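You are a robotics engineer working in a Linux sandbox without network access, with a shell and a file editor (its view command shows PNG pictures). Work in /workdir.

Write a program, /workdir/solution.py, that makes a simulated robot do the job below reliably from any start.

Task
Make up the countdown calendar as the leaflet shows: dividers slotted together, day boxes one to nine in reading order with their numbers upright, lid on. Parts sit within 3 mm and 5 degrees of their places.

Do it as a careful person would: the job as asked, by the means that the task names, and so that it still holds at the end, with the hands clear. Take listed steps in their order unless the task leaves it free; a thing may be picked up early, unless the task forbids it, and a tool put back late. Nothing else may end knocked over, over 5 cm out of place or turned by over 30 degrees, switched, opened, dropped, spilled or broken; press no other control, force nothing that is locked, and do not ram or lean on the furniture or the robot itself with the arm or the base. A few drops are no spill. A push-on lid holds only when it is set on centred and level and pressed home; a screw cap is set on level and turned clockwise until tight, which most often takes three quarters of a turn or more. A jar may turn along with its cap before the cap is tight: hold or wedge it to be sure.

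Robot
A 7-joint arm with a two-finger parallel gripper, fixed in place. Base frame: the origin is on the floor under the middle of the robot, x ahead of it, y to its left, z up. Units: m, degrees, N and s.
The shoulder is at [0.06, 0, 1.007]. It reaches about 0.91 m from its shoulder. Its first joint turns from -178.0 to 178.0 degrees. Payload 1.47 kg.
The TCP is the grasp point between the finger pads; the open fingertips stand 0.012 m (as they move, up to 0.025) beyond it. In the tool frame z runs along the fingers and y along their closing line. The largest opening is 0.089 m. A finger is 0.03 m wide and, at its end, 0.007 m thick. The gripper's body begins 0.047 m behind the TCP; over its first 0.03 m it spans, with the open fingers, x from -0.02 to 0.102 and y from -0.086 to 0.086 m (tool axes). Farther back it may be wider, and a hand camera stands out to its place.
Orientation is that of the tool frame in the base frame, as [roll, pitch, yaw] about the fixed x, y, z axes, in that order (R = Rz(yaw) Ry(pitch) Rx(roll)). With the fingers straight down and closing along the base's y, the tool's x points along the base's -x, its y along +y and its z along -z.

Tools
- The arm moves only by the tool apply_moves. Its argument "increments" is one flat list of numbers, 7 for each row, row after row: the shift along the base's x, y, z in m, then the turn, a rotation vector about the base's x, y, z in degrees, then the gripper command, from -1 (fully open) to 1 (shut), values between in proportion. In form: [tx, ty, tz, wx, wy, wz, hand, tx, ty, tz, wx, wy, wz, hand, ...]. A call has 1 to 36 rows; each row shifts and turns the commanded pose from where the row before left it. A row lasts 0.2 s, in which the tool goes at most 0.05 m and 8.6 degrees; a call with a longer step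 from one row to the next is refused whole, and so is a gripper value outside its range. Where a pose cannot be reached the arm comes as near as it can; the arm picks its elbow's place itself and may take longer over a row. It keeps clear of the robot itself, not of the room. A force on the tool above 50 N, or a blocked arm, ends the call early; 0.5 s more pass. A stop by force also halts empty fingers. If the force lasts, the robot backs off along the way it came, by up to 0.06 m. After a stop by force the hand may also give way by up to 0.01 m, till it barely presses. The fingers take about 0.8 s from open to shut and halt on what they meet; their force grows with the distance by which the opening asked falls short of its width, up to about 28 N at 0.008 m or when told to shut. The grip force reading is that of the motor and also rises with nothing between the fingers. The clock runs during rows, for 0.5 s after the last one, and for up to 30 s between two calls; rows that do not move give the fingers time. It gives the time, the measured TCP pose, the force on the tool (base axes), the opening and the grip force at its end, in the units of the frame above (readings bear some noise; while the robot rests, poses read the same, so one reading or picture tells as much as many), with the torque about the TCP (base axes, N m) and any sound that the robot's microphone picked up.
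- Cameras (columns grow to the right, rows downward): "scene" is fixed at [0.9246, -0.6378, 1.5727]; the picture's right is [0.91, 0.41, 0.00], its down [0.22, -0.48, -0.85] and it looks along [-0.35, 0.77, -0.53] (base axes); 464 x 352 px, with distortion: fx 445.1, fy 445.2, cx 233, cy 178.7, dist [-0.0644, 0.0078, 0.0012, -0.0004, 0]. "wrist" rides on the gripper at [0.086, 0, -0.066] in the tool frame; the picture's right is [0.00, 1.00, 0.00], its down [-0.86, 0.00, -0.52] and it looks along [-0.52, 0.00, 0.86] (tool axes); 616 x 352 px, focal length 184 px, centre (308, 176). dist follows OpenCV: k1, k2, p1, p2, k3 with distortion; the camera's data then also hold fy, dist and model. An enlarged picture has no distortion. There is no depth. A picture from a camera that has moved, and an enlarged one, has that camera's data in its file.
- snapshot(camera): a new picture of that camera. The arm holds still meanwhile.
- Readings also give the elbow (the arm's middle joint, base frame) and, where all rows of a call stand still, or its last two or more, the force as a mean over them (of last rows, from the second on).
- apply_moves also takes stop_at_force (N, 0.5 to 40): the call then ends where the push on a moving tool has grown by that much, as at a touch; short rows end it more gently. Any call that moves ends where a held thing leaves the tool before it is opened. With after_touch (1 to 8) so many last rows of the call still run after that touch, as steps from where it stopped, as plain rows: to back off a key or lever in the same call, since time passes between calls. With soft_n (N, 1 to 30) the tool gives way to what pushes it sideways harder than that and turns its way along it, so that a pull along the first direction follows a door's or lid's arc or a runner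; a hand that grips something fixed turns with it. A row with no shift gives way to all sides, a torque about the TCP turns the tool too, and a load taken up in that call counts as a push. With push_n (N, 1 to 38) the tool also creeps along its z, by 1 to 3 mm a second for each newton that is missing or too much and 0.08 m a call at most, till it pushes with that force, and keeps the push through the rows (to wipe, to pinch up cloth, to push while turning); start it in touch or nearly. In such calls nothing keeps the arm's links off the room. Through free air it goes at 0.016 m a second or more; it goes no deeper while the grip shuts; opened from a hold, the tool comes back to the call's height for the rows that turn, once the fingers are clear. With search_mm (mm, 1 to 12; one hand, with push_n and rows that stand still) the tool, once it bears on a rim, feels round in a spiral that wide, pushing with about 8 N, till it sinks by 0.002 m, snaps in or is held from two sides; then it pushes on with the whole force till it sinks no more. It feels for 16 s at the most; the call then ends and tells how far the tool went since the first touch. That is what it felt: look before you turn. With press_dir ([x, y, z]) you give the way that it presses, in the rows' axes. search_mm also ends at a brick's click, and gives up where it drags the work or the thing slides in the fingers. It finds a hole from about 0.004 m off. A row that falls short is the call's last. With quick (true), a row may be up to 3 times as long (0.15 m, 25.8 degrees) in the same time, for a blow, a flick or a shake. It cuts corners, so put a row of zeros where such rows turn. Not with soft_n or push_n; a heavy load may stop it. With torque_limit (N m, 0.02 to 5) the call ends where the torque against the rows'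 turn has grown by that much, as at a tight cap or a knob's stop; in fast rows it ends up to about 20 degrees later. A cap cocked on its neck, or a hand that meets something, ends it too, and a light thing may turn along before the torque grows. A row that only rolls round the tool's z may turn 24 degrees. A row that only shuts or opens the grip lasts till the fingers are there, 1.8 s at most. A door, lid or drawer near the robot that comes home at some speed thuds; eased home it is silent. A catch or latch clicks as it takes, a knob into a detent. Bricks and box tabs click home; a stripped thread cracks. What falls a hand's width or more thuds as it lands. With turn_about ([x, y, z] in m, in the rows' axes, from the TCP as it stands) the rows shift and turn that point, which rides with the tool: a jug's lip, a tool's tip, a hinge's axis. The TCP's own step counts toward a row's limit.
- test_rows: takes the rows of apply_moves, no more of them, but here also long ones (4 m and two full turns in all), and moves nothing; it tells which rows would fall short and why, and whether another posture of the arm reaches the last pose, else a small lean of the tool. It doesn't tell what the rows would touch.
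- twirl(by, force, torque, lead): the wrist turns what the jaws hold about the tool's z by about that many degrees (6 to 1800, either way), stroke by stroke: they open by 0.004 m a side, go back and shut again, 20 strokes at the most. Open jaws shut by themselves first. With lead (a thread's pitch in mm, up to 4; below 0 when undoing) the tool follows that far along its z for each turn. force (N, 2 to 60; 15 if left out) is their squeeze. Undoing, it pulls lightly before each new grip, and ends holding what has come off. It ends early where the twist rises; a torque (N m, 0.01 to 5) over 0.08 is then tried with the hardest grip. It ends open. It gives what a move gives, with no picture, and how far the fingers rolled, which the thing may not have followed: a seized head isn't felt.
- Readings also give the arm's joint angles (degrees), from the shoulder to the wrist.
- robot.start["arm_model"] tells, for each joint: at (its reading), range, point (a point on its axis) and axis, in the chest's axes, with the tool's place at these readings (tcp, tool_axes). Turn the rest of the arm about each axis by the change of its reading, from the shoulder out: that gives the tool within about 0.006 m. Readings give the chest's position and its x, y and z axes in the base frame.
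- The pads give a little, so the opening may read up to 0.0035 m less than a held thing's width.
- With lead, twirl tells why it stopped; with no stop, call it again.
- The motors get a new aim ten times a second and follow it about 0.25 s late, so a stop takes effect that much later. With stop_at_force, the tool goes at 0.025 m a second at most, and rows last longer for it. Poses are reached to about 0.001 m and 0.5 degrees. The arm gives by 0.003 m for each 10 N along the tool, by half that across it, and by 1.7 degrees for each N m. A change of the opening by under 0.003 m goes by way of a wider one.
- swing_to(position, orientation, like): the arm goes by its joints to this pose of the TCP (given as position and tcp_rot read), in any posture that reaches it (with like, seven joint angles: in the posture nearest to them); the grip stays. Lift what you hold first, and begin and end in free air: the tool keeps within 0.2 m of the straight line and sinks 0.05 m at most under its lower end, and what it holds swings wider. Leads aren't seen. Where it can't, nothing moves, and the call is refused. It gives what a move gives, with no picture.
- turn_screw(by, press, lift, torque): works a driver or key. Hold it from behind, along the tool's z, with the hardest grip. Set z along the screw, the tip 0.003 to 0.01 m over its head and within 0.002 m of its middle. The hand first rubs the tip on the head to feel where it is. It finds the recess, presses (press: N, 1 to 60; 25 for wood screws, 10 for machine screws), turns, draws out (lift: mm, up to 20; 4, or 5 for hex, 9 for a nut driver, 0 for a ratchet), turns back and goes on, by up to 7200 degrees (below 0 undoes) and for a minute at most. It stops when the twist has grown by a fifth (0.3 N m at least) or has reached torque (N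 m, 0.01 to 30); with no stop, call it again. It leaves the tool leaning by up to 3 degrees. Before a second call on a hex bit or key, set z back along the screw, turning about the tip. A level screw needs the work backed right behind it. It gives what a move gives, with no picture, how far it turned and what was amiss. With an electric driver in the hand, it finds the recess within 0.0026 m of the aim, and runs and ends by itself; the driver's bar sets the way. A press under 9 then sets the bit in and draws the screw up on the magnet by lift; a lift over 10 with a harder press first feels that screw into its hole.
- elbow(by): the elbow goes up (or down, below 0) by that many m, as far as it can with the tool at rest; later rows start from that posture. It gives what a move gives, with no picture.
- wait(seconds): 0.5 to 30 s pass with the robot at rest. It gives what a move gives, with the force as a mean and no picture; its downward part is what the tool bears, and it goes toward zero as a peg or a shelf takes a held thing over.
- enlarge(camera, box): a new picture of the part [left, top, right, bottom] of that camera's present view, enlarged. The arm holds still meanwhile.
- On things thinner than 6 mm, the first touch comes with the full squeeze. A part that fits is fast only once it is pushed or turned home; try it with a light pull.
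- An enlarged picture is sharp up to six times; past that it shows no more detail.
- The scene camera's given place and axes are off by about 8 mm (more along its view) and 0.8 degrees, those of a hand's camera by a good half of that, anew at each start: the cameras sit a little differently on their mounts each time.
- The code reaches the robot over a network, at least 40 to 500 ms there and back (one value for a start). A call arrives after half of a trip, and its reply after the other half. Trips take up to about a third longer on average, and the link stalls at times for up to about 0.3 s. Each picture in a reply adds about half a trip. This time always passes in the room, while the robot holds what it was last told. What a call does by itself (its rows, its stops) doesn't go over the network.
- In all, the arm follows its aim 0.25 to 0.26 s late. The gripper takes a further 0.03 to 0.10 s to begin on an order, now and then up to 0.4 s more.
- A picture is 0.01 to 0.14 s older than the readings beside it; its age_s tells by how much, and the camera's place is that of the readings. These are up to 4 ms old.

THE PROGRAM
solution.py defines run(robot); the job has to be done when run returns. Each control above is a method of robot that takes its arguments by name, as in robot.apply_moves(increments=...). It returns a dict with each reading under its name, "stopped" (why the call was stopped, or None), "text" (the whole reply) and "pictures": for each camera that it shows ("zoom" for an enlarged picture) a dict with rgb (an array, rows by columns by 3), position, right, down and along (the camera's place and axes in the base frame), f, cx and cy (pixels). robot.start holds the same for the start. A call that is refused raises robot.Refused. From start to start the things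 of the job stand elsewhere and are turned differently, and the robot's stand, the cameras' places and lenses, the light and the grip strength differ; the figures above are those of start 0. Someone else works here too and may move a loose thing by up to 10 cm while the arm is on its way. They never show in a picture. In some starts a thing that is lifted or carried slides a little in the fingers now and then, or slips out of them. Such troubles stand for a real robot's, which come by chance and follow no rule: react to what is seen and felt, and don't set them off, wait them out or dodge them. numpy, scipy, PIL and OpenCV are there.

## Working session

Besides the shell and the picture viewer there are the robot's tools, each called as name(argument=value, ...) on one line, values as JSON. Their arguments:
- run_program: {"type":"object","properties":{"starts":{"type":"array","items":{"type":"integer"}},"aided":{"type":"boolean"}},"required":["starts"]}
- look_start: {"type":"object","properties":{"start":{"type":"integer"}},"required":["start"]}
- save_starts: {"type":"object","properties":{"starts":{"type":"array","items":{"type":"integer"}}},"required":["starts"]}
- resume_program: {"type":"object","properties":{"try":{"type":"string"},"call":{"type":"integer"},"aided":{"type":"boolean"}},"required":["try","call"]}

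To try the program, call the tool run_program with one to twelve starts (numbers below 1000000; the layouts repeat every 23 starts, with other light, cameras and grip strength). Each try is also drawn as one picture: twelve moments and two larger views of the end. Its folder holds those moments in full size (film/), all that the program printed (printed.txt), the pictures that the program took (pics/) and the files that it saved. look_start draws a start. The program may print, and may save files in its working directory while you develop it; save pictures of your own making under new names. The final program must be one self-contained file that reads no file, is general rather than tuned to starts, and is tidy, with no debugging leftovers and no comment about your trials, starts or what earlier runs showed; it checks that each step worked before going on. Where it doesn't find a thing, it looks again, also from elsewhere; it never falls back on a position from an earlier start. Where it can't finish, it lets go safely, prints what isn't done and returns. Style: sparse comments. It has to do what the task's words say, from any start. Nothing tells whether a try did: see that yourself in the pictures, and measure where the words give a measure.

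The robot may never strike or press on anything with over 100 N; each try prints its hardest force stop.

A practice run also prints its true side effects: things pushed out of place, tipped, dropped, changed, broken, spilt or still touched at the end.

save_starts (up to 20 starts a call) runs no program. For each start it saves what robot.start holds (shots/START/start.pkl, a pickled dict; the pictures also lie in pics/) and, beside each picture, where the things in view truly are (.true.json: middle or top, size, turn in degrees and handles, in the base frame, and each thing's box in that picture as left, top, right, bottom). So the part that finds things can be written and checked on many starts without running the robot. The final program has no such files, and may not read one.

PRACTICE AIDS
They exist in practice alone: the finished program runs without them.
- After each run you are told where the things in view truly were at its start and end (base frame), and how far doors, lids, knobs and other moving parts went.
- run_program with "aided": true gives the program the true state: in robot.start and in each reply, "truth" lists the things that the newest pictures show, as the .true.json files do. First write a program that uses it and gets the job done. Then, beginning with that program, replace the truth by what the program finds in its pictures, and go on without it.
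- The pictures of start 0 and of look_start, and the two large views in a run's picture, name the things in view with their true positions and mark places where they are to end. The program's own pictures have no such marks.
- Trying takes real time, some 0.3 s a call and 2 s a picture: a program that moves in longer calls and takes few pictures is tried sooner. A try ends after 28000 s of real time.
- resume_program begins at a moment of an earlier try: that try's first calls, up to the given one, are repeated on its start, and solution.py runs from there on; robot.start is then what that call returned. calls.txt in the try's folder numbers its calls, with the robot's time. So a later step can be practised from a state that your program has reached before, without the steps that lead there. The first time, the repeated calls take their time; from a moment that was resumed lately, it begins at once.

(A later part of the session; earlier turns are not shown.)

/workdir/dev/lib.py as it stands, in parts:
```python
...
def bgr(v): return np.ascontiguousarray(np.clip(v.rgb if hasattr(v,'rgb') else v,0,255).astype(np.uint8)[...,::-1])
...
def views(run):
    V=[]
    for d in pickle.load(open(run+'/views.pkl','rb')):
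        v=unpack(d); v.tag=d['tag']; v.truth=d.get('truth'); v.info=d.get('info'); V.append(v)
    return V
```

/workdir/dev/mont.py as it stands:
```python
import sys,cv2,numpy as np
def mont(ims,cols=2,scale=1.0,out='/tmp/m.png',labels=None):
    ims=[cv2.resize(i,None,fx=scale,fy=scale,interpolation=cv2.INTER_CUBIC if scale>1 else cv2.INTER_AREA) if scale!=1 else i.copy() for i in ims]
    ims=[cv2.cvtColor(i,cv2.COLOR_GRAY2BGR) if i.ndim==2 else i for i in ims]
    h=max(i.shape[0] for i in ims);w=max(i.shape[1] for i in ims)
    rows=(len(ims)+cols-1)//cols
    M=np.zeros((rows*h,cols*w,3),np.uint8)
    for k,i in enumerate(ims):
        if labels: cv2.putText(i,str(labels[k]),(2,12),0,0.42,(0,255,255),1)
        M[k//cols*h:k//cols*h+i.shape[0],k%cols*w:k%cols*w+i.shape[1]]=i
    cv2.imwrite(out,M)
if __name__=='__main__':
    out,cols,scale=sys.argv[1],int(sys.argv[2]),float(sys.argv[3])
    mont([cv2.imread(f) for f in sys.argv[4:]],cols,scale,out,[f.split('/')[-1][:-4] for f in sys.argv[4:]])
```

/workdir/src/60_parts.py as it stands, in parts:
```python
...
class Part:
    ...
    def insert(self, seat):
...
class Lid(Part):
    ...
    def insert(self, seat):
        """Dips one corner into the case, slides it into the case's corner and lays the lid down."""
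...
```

run_program(starts=[11,3,7,14,20,27], aided=true)

```text
start 11: the program ran to its end; ended at 437 s after 208 calls; force stops 0; side effects: none; picture: runs/022_start11/film.png
truly, at the start (base frame, m): calendar case middle [0.332, 0.397, 0.779], turned 126.0 degrees; divider middle [0.258, 0.587, 0.771], turned -44.0 degrees; divider middle [0.314, 0.644, 0.771], turned -44.0 degrees; divider middle [0.23, 0.558, 0.771], turned -44.0 degrees; divider middle [0.286, 0.616, 0.771], turned -44.0 degrees; day box middle [0.403, 0.148, 0.769], turned 4.0 degrees; day box middle [0.171, 0.684, 0.77], turned 49.0 degrees; day box middle [0.453, 0.54, 0.77], turned 146.0 degrees; day box middle [0.502, 0.333, 0.77], turned 37.0 degrees; day box middle [0.499, 0.117, 0.77], turned -131.0 degrees; day box middle [0.584, 0.403, 0.77], turned 71.0 degrees; day box middle [0.077, 0.508, 0.77], turned 69.0 degrees; day box middle [0.594, 0.096, 0.77], turned 174.0 degrees; day box middle [0.124, 0.77, 0.762], turned -75.0 degrees; calendar lid middle [0.713, 0.218, 0.76], turned -83.0 degrees; project board middle [0.38, 0.404, 0.744], turned -44.0 degrees
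truly, at the end (base frame, m): calendar case middle [0.332, 0.397, 0.779], turned 126.0 degrees; divider middle [0.258, 0.587, 0.771], turned -44.0 degrees; divider middle [0.23, 0.558, 0.771], turned -44.0 degrees; divider middle [0.286, 0.616, 0.771], turned -44.0 degrees; day box middle [0.403, 0.148, 0.769], turned 4.0 degrees; day box middle [0.171, 0.684, 0.77], turned 49.0 degrees; day box middle [0.454, 0.275, 0.77], turned 130.0 degrees; day box middle [0.502, 0.333, 0.77], turned 37.0 degrees; day box middle [0.499, 0.117, 0.77], turned -131.0 degrees; day box middle [0.584, 0.403, 0.77], turned 71.0 degrees; day box middle [0.077, 0.508, 0.77], turned 69.0 degrees; day box middle [0.245, 0.483, 0.779], turned -141.0 degrees; day box middle [0.473, 0.217, 0.77], turned -160.0 degrees; calendar lid middle [0.713, 0.218, 0.76], turned -83.0 degrees; project board middle [0.38, 0.404, 0.744], turned -44.0 degrees; card stand middle [0.272, 0.601, 0.758], turned -44.0 degrees

start 3: the program ran to its end; ended at 401 s after 198 calls; force stops 0; side effects: none; picture: runs/022_start3/film.png
truly, at the start (base frame, m): calendar case middle [0.286, 0.456, 0.779], turned -45.0 degrees; divider middle [0.152, 0.626, 0.771], turned -45.0 degrees; divider middle [0.209, 0.682, 0.771], turned -45.0 degrees; divider middle [0.124, 0.598, 0.771], turned -45.0 degrees; divider middle [0.18, 0.654, 0.771], turned -45.0 degrees; day box middle [0.185, 0.323, 0.77], turned -161.0 degrees; day box middle [0.142, 0.788, 0.77], turned 105.0 degrees; day box middle [0.54, 0.389, 0.77], turned 160.0 degrees; day box middle [0.054, 0.526, 0.77], turned 82.0 degrees; day box middle [0.307, 0.256, 0.77], turned 148.0 degrees; day box middle [0.446, 0.293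, 0.77], turned -129.0 degrees; day box middle [-0.049, 0.606, 0.77], turned 168.0 degrees; day box middle [0.378, 0.581, 0.768], turned 101.0 degrees; day box middle [0.007, 0.771, 0.767], turned -85.0 degrees; calendar lid middle [0.505, 0.117, 0.76], turned 6.0 degrees; project board middle [0.272, 0.442, 0.744], turned -45.0 degrees
truly, at the end (base frame, m): calendar case middle [0.286, 0.456, 0.779], turned -45.0 degrees; divider middle [0.152, 0.626, 0.771], turned -45.0 degrees; divider middle [0.209, 0.682, 0.771], turned -45.0 degrees; divider middle [0.124, 0.598, 0.771], turned -45.0 degrees; divider middle [0.18, 0.654, 0.771], turned -45.0 degrees; day box middle [0.215, 0.374, 0.771], turned 52.0 degrees; day box middle [0.142, 0.788, 0.77], turned 105.0 degrees; day box middle [0.54, 0.389, 0.77], turned 160.0 degrees; day box middle [0.464, 0.402, 0.77], turned 120.0 degrees; day box middle [0.307, 0.256, 0.77], turned 148.0 degrees; day box middle [-0.049, 0.606, 0.77], turned 168.0 degrees; day box middle [0.121, 0.507, 0.77], turned 80.0 degrees; day box middle [0.007, 0.771, 0.767], turned -85.0 degrees; calendar lid middle [0.505, 0.117, 0.76], turned 6.0 degrees; project board middle [0.272, 0.442, 0.744], turned -45.0 degrees; card stand middle [0.166, 0.64, 0.758], turned -45.0 degrees

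start 7: the program ran to its end; ended at 461 s after 243 calls; force stops 0; side effects: none; picture: runs/022_start7/film.png
truly, at the start (base frame, m): calendar case middle [0.397, 0.415, 0.779], turned -46.0 degrees; divider middle [0.267, 0.588, 0.771], turned -46.0 degrees; divider middle [0.325, 0.643, 0.771], turned -46.0 degrees; divider middle [0.238, 0.561, 0.771], turned -46.0 degrees; divider middle [0.296, 0.616, 0.771], turned -46.0 degrees; day box middle [0.413, 0.159, 0.77], turned -40.0 degrees; day box middle [0.223, 0.439, 0.77], turned 75.0 degrees; day box middle [0.476, 0.292, 0.77], turned 170.0 degrees; day box middle [0.488, 0.505, 0.77], turned 76.0 degrees; day box middle [0.496, 0.082, 0.77], turned 67.0 degrees; day box middle [0.566, 0.452, 0.769], turned 176.0 degrees; day box middle [0.366, 0.248, 0.77], turned 176.0 degrees; day box middle [0.241, 0.34, 0.77], turned -110.0 degrees; day box middle [0.036, 0.583, 0.77], turned -164.0 degrees; calendar lid middle [0.642, 0.205, 0.76], turned 19.0 degrees; project board middle [0.383, 0.401, 0.744], turned -46.0 degrees
truly, at the end (base frame, m): calendar case middle [0.397, 0.415, 0.779], turned -46.0 degrees; divider middle [0.267, 0.588, 0.771], turned -46.0 degrees; divider middle [0.325, 0.643, 0.771], turned -46.0 degrees; divider middle [0.234, 0.565, 0.771], turned -47.0 degrees; divider middle [0.296, 0.616, 0.771], turned -46.0 degrees; day box middle [0.413, 0.159, 0.77], turned -40.0 degrees; day box middle [0.511, 0.359, 0.771], turned -159.0 degrees; day box middle [0.476, 0.291, 0.77], turned 170.0 degrees; day box middle [0.174, 0.519, 0.77], turned 0.0 degrees; day box middle [0.496, 0.082, 0.77], turned 67.0 degrees; day box middle [0.566, 0.452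, 0.769], turned 176.0 degrees; day box middle [0.366, 0.248, 0.77], turned 176.0 degrees; day box middle [0.3, 0.356, 0.771], turned -46.0 degrees; day box middle [0.036, 0.583, 0.77], turned -164.0 degrees; calendar lid middle [0.642, 0.205, 0.76], turned 19.0 degrees; leaflet middle [0.569, 0.705, 0.873], turned -51.0 degrees

start 14: the program ran to its end; ended at 453 s after 228 calls; force stops 0; side effects: none; picture: runs/022_start14/film.png
truly, at the start (base frame, m): calendar case middle [0.47, 0.271, 0.779], turned -44.0 degrees; divider middle [0.334, 0.439, 0.771], turned -44.0 degrees; divider middle [0.39, 0.496, 0.771], turned -44.0 degrees; divider middle [0.306, 0.411, 0.771], turned -44.0 degrees; divider middle [0.362, 0.468, 0.771], turned -44.0 degrees; day box middle [0.414, 0.148, 0.77], turned 34.0 degrees; day box middle [0.405, 0.595, 0.762], turned -77.0 degrees; day box middle [0.62, -0.08, 0.77], turned -109.0 degrees; day box middle [0.249, 0.307, 0.77], turned 140.0 degrees; day box middle [0.542, 0.005, 0.77], turned 126.0 degrees; day box middle [0.663, 0.294, 0.768], turned 89.0 degrees; day box middle [0.123, 0.428, 0.77], turned 41.0 degrees; day box middle [0.449, 0.077, 0.77], turned 158.0 degrees; day box middle [0.172, 0.502, 0.77], turned 169.0 degrees; calendar lid middle [0.734, 0.041, 0.76], turned 0.0 degrees; card stand middle [0.348, 0.453, 0.758], turned -44.0 degrees
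truly, at the end (base frame, m): calendar case middle [0.47, 0.271, 0.779], turned -44.0 degrees; divider middle [0.334, 0.439, 0.771], turned -45.0 degrees; divider middle [0.39, 0.496, 0.771], turned -45.0 degrees; divider middle [0.305, 0.41, 0.771], turned -45.0 degrees; divider middle [0.362, 0.467, 0.771], turned -45.0 degrees; day box middle [0.414, 0.148, 0.77], turned 34.0 degrees; day box middle [0.405, 0.595, 0.762], turned -77.0 degrees; day box middle [0.603, 0.19, 0.77], turned -159.0 degrees; day box middle [0.249, 0.307, 0.77], turned 140.0 degrees; day box middle [0.559, 0.128, 0.77], turned -100.0 degrees; day box middle [0.663, 0.294, 0.768], turned 89.0 degrees; day box middle [0.123, 0.428, 0.77], turned 41.0 degrees; day box middle [0.211, 0.406, 0.77], turned -40.0 degrees; day box middle [0.172, 0.502, 0.77], turned 169.0 degrees; calendar lid middle [0.734, 0.041, 0.76], turned 0.0 degrees; card stand middle [0.348, 0.453, 0.758], turned -45.0 degrees

start 20: the program ran to its end; ended at 434 s after 209 calls; force stops 0; side effects: none; picture: runs/022_start20/film.png
truly, at the start (base frame, m): calendar case middle [0.445, 0.492, 0.779], turned -53.0 degrees; divider middle [0.258, 0.59, 0.771], turned -45.0 degrees; divider middle [0.315, 0.647, 0.771], turned -45.0 degrees; divider middle [0.23, 0.562, 0.771], turned -45.0 degrees; divider middle [0.286, 0.619, 0.771], turned -45.0 degrees; day box middle [0.538, 0.248, 0.77], turned 168.0 degrees; day box middle [0.071, 0.506, 0.77], turned -78.0 degrees; day box middle [0.243, 0.328, 0.77], turned -20.0 degrees; day box middle [0.016, 0.612, 0.768], turned -158.0 degrees; day box middle [0.317, 0.259, 0.77], turned 130.0 degrees; day box middle [0.631, 0.145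, 0.77], turned -137.0 degrees; day box middle [0.072, 0.679, 0.767], turned -55.0 degrees; day box middle [0.467, 0.317, 0.77], turned -28.0 degrees; day box middle [0.176, 0.687, 0.77], turned -18.0 degrees; calendar lid middle [0.714, 0.308, 0.76], turned 43.0 degrees; card stand middle [0.272, 0.605, 0.758], turned -45.0 degrees
truly, at the end (base frame, m): calendar case middle [0.445, 0.492, 0.779], turned -53.0 degrees; divider middle [0.258, 0.59, 0.771], turned -45.0 degrees; divider middle [0.315, 0.648, 0.771], turned -45.0 degrees; divider middle [0.23, 0.562, 0.771], turned -45.0 degrees; divider middle [0.286, 0.618, 0.771], turned -45.0 degrees; day box middle [0.538, 0.248, 0.77], turned 168.0 degrees; day box middle [0.071, 0.506, 0.77], turned -78.0 degrees; day box middle [0.369, 0.581, 0.779], turned -137.0 degrees; day box middle [0.326, 0.422, 0.77], turned 110.0 degrees; day box middle [0.317, 0.259, 0.77], turned 130.0 degrees; day box middle [0.55, 0.557, 0.763], turned 43.0 degrees; day box middle [0.467, 0.317, 0.77], turned -28.0 degrees; day box middle [0.176, 0.687, 0.77], turned -18.0 degrees; calendar lid middle [0.714, 0.308, 0.76], turned 43.0 degrees; project board middle [0.378, 0.407, 0.744], turned -45.0 degrees; card stand middle [0.272, 0.605, 0.758], turned -45.0 degrees

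start 27: the program ran to its end; ended at 267 s after 138 calls; force stops 0; side effects: none; picture: runs/022_start27/film.png
truly, at the start (base frame, m): calendar case middle [0.525, 0.07, 0.779], turned -90.0 degrees; divider middle [0.55, 0.285, 0.771], turned -90.0 degrees; divider middle [0.63, 0.285, 0.771], turned -90.0 degrees; divider middle [0.51, 0.285, 0.771], turned -90.0 degrees; divider middle [0.59, 0.285, 0.771], turned -90.0 degrees; day box middle [0.332, -0.241, 0.768], turned 52.0 degrees; day box middle [0.339, 0.439, 0.77], turned -37.0 degrees; day box middle [0.679, -0.002, 0.768], turned -159.0 degrees; day box middle [0.387, -0.099, 0.77], turned 65.0 degrees; day box middle [0.328, 0.038, 0.768], turned 14.0 degrees; day box middle [0.648, -0.127, 0.77], turned 70.0 degrees; day box middle [0.372, 0.279, 0.77], turned -12.0 degrees; day box middle [0.426, -0.274, 0.77], turned -8.0 degrees; day box middle [0.449, 0.445, 0.77], turned 91.0 degrees; calendar lid middle [0.568, -0.271, 0.76], turned -26.0 degrees; project board middle [0.505, 0.07, 0.744], turned -90.0 degrees
truly, at the end (base frame, m): calendar case middle [0.436, 0.065, 0.779], turned -89.0 degrees; divider middle [0.55, 0.285, 0.771], turned -90.0 degrees; divider middle [0.63, 0.285, 0.771], turned -90.0 degrees; divider middle [0.511, 0.285, 0.771], turned -90.0 degrees; divider middle [0.59, 0.285, 0.771], turned -90.0 degrees; day box middle [0.332, -0.241, 0.768], turned 52.0 degrees; day box middle [0.339, 0.439, 0.77], turned -37.0 degrees; day box middle [0.679, -0.002, 0.768], turned -159.0 degrees; day box middle [0.387, -0.099, 0.77], turned 65.0 degrees; day box middle [0.444, 0.239, 0.77], turned 130.0 degrees; day box middle [0.571,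 -0.024, 0.77], turned -21.0 degrees; day box middle [0.372, 0.279, 0.77], turned -12.0 degrees; day box middle [0.434, 0.099, 0.778], turned -33.0 degrees; day box middle [0.449, 0.445, 0.77], turned 91.0 degrees; calendar lid middle [0.568, -0.271, 0.76], turned -26.0 degrees; project board middle [0.505, 0.07, 0.744], turned -90.0 degrees
```

```bash
cd /workdir && for s in 11 3 7 14 20 27; do echo "#### $s"; cut -c1-150 runs/022_start$s/log.txt | grep -v -e look_over -e 'label' -e 'RAISED' -e calibrate | awk '/== drop/{n=0} {n++; if(n==1||n>5)print}' ; done
```

```text
#### 11
== drop day box 8
 locate P(239.3 490.7 778.5 y-82.4 t89.9) ERR [0.4 0.0 -0.5] yaw 58.6 tilt 89.9/90 sup 0.42 V18
setback the day box 8 cannot be reached where it lies
 locate P(239.2 490.4 778.7 y-21.0 t90.0) ERR [0.3 -0.2 -0.3] yaw 59.1 tilt 90.0/90 sup 0.41 V22
setback the day box 8 cannot be reached where it lies
 locate P(239.1 490.4 778.5 y-21.1 t89.6) ERR [0.2 -0.3 -0.5] yaw 59.0 tilt 90.4/90 sup 0.41 V26
setback the day box 8 cannot be reached where it lies
 locate P(239.5 490.5 778.7 y-21.1 t89.8) ERR [0.6 -0.2 -0.3] yaw 59.4 tilt 90.2/90 sup 0.40 V30
setback the day box 8 cannot be reached where it lies
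XX not righted
== drop day box 3
 locate P(242.8 313.4 769.3 y-63.4 t89.9) ERR [0.6 0.7 -1.7] yaw -179.4 tilt 89.9/90 sup 0.17 V36
  choose_grasp 75 P(0.0 21.0 1.6 y-90.0 t50.0) 45.6 tumbled
  confirm P(243.5 313.4 770.0 y-64.1 t89.2) ERR [1.3 0.8 -1.2] yaw 179.9 tilt 89.2/90 sup 0.94 0.70 V37
 pick P(-0.6 20.5 2.4 y-90.0 t50.1) open 44.3
  lower bears: part P(-172.5 -8.7 -22.9 y-176.0 t25.9) F [-0.4 0.2 2.6]
 put_aside done
 locate P(453.5 274.6 777.4 y130.4 t1.0) ERR [0.3 0.7 -2.4] yaw 0.4 tilt 1.0/0 sup 0.69 V41
RIGHTED
== drop day box 9
 locate P(404.5 301.4 770.0 y135.8 t89.8) ERR [-0.5 -0.7 -1.1] yaw 143.8 tilt 89.8/90 sup 0.15 V47
  choose_grasp 74 P(17.6 -0.0 5.0 y180.0 t40.0) 45.6 tumbled
  confirm P(403.0 302.6 770.1 y139.0 t88.7) ERR [-2.2 0.3 -0.7] yaw 143.3 tilt 91.3/90 sup 0.87 0.57 V48
 pick P(18.3 0.7 5.5 y-179.4 t40.1) open 44.4
  lower bears: part P(-172.8 -11.3 13.6 y-86.5 t16.0) F [-0.5 -0.2 2.5]
  lower bears: part P(-196.0 12.6 1.3 y-86.8 t16.4) F [-0.9 -0.5 2.3]
  lower bears: part P(-203.2 -21.1 11.7 y-86.8 t16.2) F [0.1 -1.3 2.5]
  lower bears: part P(-225.8 3.0 -20.1 y-106.6 t16.0) F [-0.5 -0.1 2.5]
 put_aside done
 locate P(473.2 217.3 779.5 y-160.0 t0.5) ERR [0.3 0.3 -0.3] yaw -0.0 tilt 0.5/0 sup 0.63 V52
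RIGHTED
#### 3
== drop day box 4
 locate P(376.2 536.5 771.2 y-45.8 t89.9) ERR [0.2 -0.3 0.2] yaw -102.5 tilt 90.1/90 sup 0.14 V15
  choose_grasp 78 P(0.0 27.0 -11.2 y90.0 t80.0) 45.6 tumbled
  confirm P(376.2 536.7 771.2 y-46.0 t89.9) ERR [0.1 -0.1 0.2] yaw -102.2 tilt 90.1/90 sup 0.86 0.83 V16
 pick P(-0.3 26.8 -10.6 y89.7 t79.9) open 44.4
  lower bears: part P(144.6 91.7 -22.6 y-104.7 t31.9) F [-0.4 -0.4 2.4]
 put_aside done
 locate P(463.4 401.6 781.2 y120.0 t0.6) ERR [-0.5 -0.5 1.4] yaw 0.0 tilt 0.6/0 sup 0.87 V20
RIGHTED
== drop day box 8
 locate P(232.7 575.1 771.1 y49.9 t89.9) ERR [0.2 -0.2 0.1] yaw -4.8 tilt 90.1/90 sup 0.13 V26
  choose_grasp 74 P(0.0 17.6 5.0 y-90.0 t40.0) 45.6 tumbled
  confirm P(232.4 575.2 771.4 y49.1 t89.7) ERR [-0.1 -0.2 0.5] yaw -4.1 tilt 90.3/90 sup 0.96 0.85 V27
 pick P(-1.1 17.2 5.3 y-90.2 t39.8) open 44.4
  lower bears: part P(-146.4 -87.5 -24.4 y35.2 t16.1) F [-0.2 -0.3 2.5]
 put_aside done
 locate P(121.6 507.1 781.3 y80.1 t0.7) ERR [0.5 -0.0 1.5] yaw 0.1 tilt 0.7/0 sup 0.85 V31
RIGHTED
== drop day box 1
 locate P(209.1 366.4 771.1 y140.5 t89.7) ERR [0.4 -0.1 0.1] yaw -92.9 tilt 90.3/90 sup 0.20 V37
setback the day box 1 cannot be reached where it lies
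 locate P(208.9 366.5 771.4 y139.1 t89.9) ERR [0.3 -0.0 0.4] yaw -92.3 tilt 90.1/90 sup 0.19 V41
setback the day box 1 cannot be reached where it lies
 locate P(209.1 366.3 771.1 y139.3 t89.7) ERR [0.5 -0.3 0.1] yaw -92.1 tilt 90.3/90 sup 0.19 V45
setback the day box 1 cannot be reached where it lies
setback day box 1 was not found
#### 7
== drop day box 4
 locate P(305.0 491.2 771.0 y43.0 t89.9) ERR [-0.3 0.0 -0.0] yaw 95.6 tilt 90.1/90 sup 0.13 V15
  choose_grasp 74 P(0.0 17.6 5.0 y-90.0 t40.0) 45.6 tumbled
  confirm P(304.9 491.2 770.9 y42.6 t89.6) ERR [-0.4 -0.0 -0.0] yaw 96.4 tilt 90.4/90 sup 0.91 0.74 V16
setback the fingers met something on their way to the day box 4
 locate P(305.0 491.2 770.9 y42.8 t89.8) ERR [-0.3 0.1 -0.1] yaw 95.9 tilt 90.2/90 sup 0.20 V20
  choose_grasp 77 P(0.0 25.7 -6.6 y90.0 t70.0) 45.6 tumbled
  confirm P(304.9 491.2 770.8 y42.8 t89.8) ERR [-0.4 0.0 -0.1] yaw 96.2 tilt 90.2/90 sup 0.93 0.87 V21
 pick P(-0.1 24.6 -6.4 y89.9 t69.5) open 44.3
  lower bears: part P(-219.6 -80.0 -23.0 y136.5 t21.5) F [-0.1 -0.2 2.5]
 put_aside done
 locate P(174.3 519.1 780.6 y0.0 t0.9) ERR [0.2 0.0 0.8] yaw 0.0 tilt 0.9/0 sup 0.74 V25
RIGHTED
== drop day box 8
 locate P(292.8 349.1 771.0 y134.5 t89.7) ERR [-0.2 -0.0 0.0] yaw 0.1 tilt 90.3/90 sup 0.16 V32
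  choose_grasp 114 P(0.0 27.4 -16.0 y-90.0 t90.0) 45.6 tumbled
  confirm None  sup 0.36 0.55 V33
setback the day box 8 is no longer where it was seen
 locate P(292.9 349.1 771.0 y134.8 t89.9) ERR [-0.1 -0.1 -0.0] yaw -0.1 tilt 90.1/90 sup 0.12 V37
  choose_grasp 114 P(0.0 27.4 -16.0 y-90.0 t90.0) 45.6 tumbled
  confirm None  sup 0.35 0.54 V38
setback the day box 8 is no longer where it was seen
 locate P(292.9 349.1 770.9 y134.6 t89.9) ERR [-0.1 -0.1 -0.1] yaw 0.3 tilt 90.1/90 sup 0.12 V42
  choose_grasp 114 P(0.0 27.4 -16.0 y-90.0 t90.0) 45.6 tumbled
  confirm None  sup 0.36 0.55 V43
setback the day box 8 is no longer where it was seen
 locate P(292.8 349.1 770.8 y134.6 t89.8) ERR [-0.2 -0.0 -0.1] yaw 0.7 tilt 90.2/90 sup 0.17 V47
  choose_grasp 114 P(0.0 27.4 -16.0 y-90.0 t90.0) 45.6 tumbled
  confirm None  sup 0.35 0.55 V48
setback the day box 8 is no longer where it was seen
XX not righted
== drop day box 2
setback day box 2 was not found
#### 14
== drop day box 3
 locate P(576.3 203.1 771.1 y-130.9 t89.6) ERR [-0.1 0.5 0.2] yaw 95.4 tilt 90.4/90 sup 0.19 V15
  choose_grasp 74 P(0.0 17.6 5.0 y-90.0 t40.0) 45.6 tumbled
  confirm P(576.6 203.1 771.0 y-130.1 t89.8) ERR [0.1 0.4 0.0] yaw 95.7 tilt 90.2/90 sup 0.96 0.80 V16
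 pick P(0.8 17.1 4.6 y-89.9 t40.0) open 44.5
  lower bears: part P(150.0 22.8 -24.1 y-25.7 t15.9) F [0.0 -1.2 2.5]
 put_aside done
 locate P(601.7 184.0 780.9 y-160.0 t0.3) ERR [-0.2 0.1 1.1] yaw -0.0 tilt 0.3/0 sup 0.80 V20
RIGHTED
== drop day box 5
 locate P(580.1 330.6 771.4 y-140.7 t90.0) ERR [-0.5 -0.6 0.4] yaw -79.9 tilt 90.0/90 sup 0.23 V26
  choose_grasp 78 P(27.0 0.0 -11.2 y0.0 t80.0) 45.6 tumbled
  confirm P(580.0 330.5 771.2 y-141.2 t89.5) ERR [-0.6 -0.7 0.3] yaw -79.7 tilt 90.5/90 sup 0.90 0.84 V27
 pick P(26.6 -0.1 -11.4 y0.2 t79.8) open 44.5
  lower bears: part P(147.6 44.8 11.2 y-55.9 t31.7) F [-0.1 1.1 2.5]
  lower bears: part P(148.3 8.6 9.1 y-55.4 t31.9) F [-0.2 -0.9 2.6]
  lower bears: part P(175.9 29.5 9.1 y-55.4 t31.5) F [-0.0 -1.5 2.3]
  lower bears: part P(152.4 -23.1 -22.7 y-55.6 t32.0) F [1.2 -1.1 2.5]
 put_aside done
 locate P(558.7 128.1 780.5 y-100.0 t0.2) ERR [-0.3 0.1 0.7] yaw 0.0 tilt 0.2/0 sup 0.79 V31
RIGHTED
== drop day box 8
 locate P(399.7 371.9 771.7 y-133.5 t89.6) ERR [0.8 0.2 0.6] yaw -91.5 tilt 89.6/90 sup 0.39 V37
  choose_grasp 74 P(0.0 17.6 5.0 y-90.0 t40.0) 45.6 tumbled
  confirm P(398.9 372.2 772.7 y-132.7 t89.6) ERR [0.0 0.5 1.7] yaw -90.7 tilt 89.6/90 sup 0.96 0.69 V38
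setback the fingers met something on their way to the day box 8
 locate P(399.6 371.9 771.9 y46.4 t89.8) ERR [0.7 0.1 0.9] yaw -91.5 tilt 90.2/90 sup 0.38 V42
  choose_grasp 77 P(0.0 25.7 -6.6 y90.0 t70.0) 45.6 tumbled
  confirm P(400.0 371.6 771.4 y-133.2 t89.1) ERR [1.1 -0.1 0.3] yaw -91.2 tilt 89.1/90 sup 0.90 0.80 V43
 pick P(-0.3 26.5 -6.8 y90.6 t70.0) open 44.4
  lower bears: part P(-293.1 -86.6 -24.2 y-85.9 t21.6) F [0.1 -0.4 2.5]
 put_aside done
 locate P(211.4 406.3 781.0 y-40.4 t0.6) ERR [0.3 0.2 1.2] yaw -0.4 tilt 0.6/0 sup 0.82 V47
RIGHTED
#### 20
== drop day box 6
   !! short 64 locate P(521.1 506.2 867.9 y169.5 t0.3) P(518.9 518.7 869.7 y168.4 t0.0) (39 52 16.3 57.3 -13.3 72.5 63.9)
   !! short 65 locate/unwind P(520.2 507.1 983.2 y169.5 t0.1) P(521.1 506.2 1007.9 y169.5 t0.3) (44.9 60.7 14.4 21.7 -12.6 98.4 60.7)
  unwind UNWOUND (46.4 -14.5 1.9 125 0.5 69.4 59.8)
 locate P(556.4 563.4 762.1 y-132.3 t89.9) ERR [-0.2 -0.9 -0.9] yaw -175.4 tilt 90.1/90 sup 0.25 V26
setback the day box 6 cannot be reached where it lies
 locate P(556.4 563.8 763.0 y-41.8 t89.9) ERR [-0.1 -0.6 0.0] yaw 96.0 tilt 90.1/90 sup 0.24 V30
setback the day box 6 cannot be reached where it lies
 locate P(556.5 563.6 763.1 y-42.4 t89.9) ERR [-0.1 -0.7 0.1] yaw 95.0 tilt 90.1/90 sup 0.22 V34
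setback the day box 6 cannot be reached where it lies
 locate P(556.4 563.7 762.7 y-42.2 t89.9) ERR [-0.1 -0.6 -0.3] yaw 95.2 tilt 90.1/90 sup 0.36 V38
setback the day box 6 cannot be reached where it lies
XX not righted
== drop day box 3
 locate P(362.5 587.5 779.7 y-17.0 t89.9) ERR [0.2 -0.6 0.7] yaw 60.2 tilt 90.1/90 sup 0.48 V44
setback the day box 3 cannot be reached where it lies
 locate P(362.7 587.3 779.6 y-75.9 t90.0) ERR [0.4 -0.8 0.6] yaw 61.1 tilt 90.0/90 sup 0.15 V48
setback the day box 3 cannot be reached where it lies
 locate P(362.6 587.4 779.7 y-76.7 t89.7) ERR [0.2 -0.8 0.7] yaw 60.3 tilt 89.7/90 sup 0.21 V52
setback the day box 3 cannot be reached where it lies
 locate P(362.6 587.3 779.5 y-75.7 t89.8) ERR [0.3 -0.8 0.5] yaw 61.3 tilt 89.8/90 sup 0.20 V56
setback the day box 3 cannot be reached where it lies
XX not righted
== drop day box 4
 locate P(336.9 429.7 771.5 y119.1 t89.5) ERR [0.5 0.4 0.6] yaw 179.1 tilt 90.5/90 sup 0.14 V62
  choose_grasp 74 P(0.0 17.6 5.0 y-90.0 t40.0) 45.6 tumbled
  confirm P(336.9 429.6 771.6 y120.2 t89.0) ERR [0.5 0.4 0.8] yaw 179.3 tilt 91.0/90 sup 0.97 0.78 V63
 pick P(0.2 17.4 5.6 y-89.8 t40.0) open 44.2
  lower bears: part P(-19.4 -145.3 -24.4 y-17.3 t16.0) F [0.0 -0.2 2.2]
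 put_aside done
 locate P(325.7 421.5 781.2 y110.6 t0.6) ERR [-0.2 -0.5 1.4] yaw 0.6 tilt 0.6/0 sup 0.83 V67
RIGHTED
#### 27
== drop day box 5
 locate P(533.3 194.6 770.9 y6.7 t89.9) ERR [-0.6 -0.1 -0.1] yaw -179.6 tilt 90.1/90 sup 0.26 V15
  choose_grasp 74 P(0.0 17.6 5.0 y-90.0 t40.0) 45.6 tumbled
  confirm P(533.4 194.3 770.2 y-173.9 t89.9) ERR [-0.6 -0.5 -0.8] yaw -179.9 tilt 89.9/90 sup 0.97 0.87 V16
 pick P(0.7 17.4 5.6 y-90.2 t39.9) open 44.3
  lower bears: part P(-163.3 -88.6 -24.8 y40.1 t15.6) F [-0.2 -0.3 2.6]
 put_aside done
 locate P(444.1 239.8 780.3 y130.0 t0.3) ERR [0.1 0.8 0.5] yaw 0.0 tilt 0.3/0 sup 0.72 V20
RIGHTED
== drop day box 8
 locate P(434.0 99.0 787.9 y-32.5 t0.4) ERR [-0.0 -0.0 0.1] yaw 0.5 tilt 0.4/0 sup 0.84 V26
upright
== drop day box 6
 locate P(570.5 -24.5 780.3 y-21.3 t0.4) ERR [-0.5 -0.4 0.5] yaw -0.3 tilt 0.4/0 sup 0.80 V32
upright
```

```bash
cd /workdir && cat dev/t_plan.py; cat > /tmp/a.py <<'E'
import sys; sys.path.insert(0,'dev')
from lib import *
ims=[];lab=[]
for s,ks in ((11,(16,17,18)),(3,(35,36,37)),(7,(31,32,33)),(7,(52,53,54)),(20,(24,25,26)),(20,(42,43,44))):
    V=views('runs/022_start%d'%s)
    for k in ks:
        ims.append(bgr(V[k])); lab.append('%d V%d'%(s,k))
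mont(ims,3,0.6,labels=lab)
E
python3 /tmp/a.py
```

```text
from lib import *
import time
class R: pass
for s in map(int,sys.argv[1:]):
    r=R(); r.start=pickle.load(open(f'/workdir/shots/{s}/start.pkl','rb'))
    d=json.load(open(f'/workdir/shots/{s}/pics/000_scene.true.json')); T=[v for v in d.values() if isinstance(v,list) and v and isinstance(v[0],dict) and 'centre' in v[0]][0]
    j=Job(r); j.white=np.zeros(2); j.find_board(); j.board.p[2]=0.748
    c=[t for t in T if t['name']=='calendar case'][0]; j.case=Pose([*c['centre'][:2],0.81],rz(c['yaw']))
    out=[];t0=time.time()
    def test(part,pose):
        try: g=j.choose_grasp(part,pose)
        except Setback: return 'X'
        lean=np.degrees(np.arccos(-g.R[2,2]))
        return '%d%s'%(round(lean),'' if j.seat_for(part,g.inv()) is not None else '!')
    D=sorted([t for t in T if t['name']=='divider'],key=lambda t:j.board.inv()(t['centre'])[1])
    parts=[Divider(j,k,sd) for k in('brown','grey') for sd in(1,-1)]
    for p,k in zip(parts,(1,3,0,2)):
        if len(D)==4: out.append(test(p,Pose([*D[k]['centre'][:2],0.788],rz(D[k]['yaw']))))
        j.blocks+=p.blocks
    out.append('|')
    B=[t for t in T if t['name']=='day box']
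    res=[[] for _ in B]
    for n in (1,3,5,7,9):
        p=DayBox(j,n)
        for k,t in enumerate(B): res[k].append(test(p,Pose([*t['centre'][:2],t['centre'][2]+.0098],rz(t['yaw']))))
        j.blocks+=p.blocks
    out+=[x[0] if len(set(x))==1 else '/'.join(x) for x in res]
    L=[t for t in T if t['name']=='calendar lid']
    out+=['|']+[test(Lid(j),Pose([*t['centre'][:2],0.753],rz(t['yaw']))) for t in L]
    print(s,'case r=%.2f yaw%d'%(np.hypot(j.case.p[0]-.06,j.case.p[1]),wrap(j.case.yaw-j.board.yaw)),' '.join(out),'%.0fs'%(time.time()-t0),flush=True)
```

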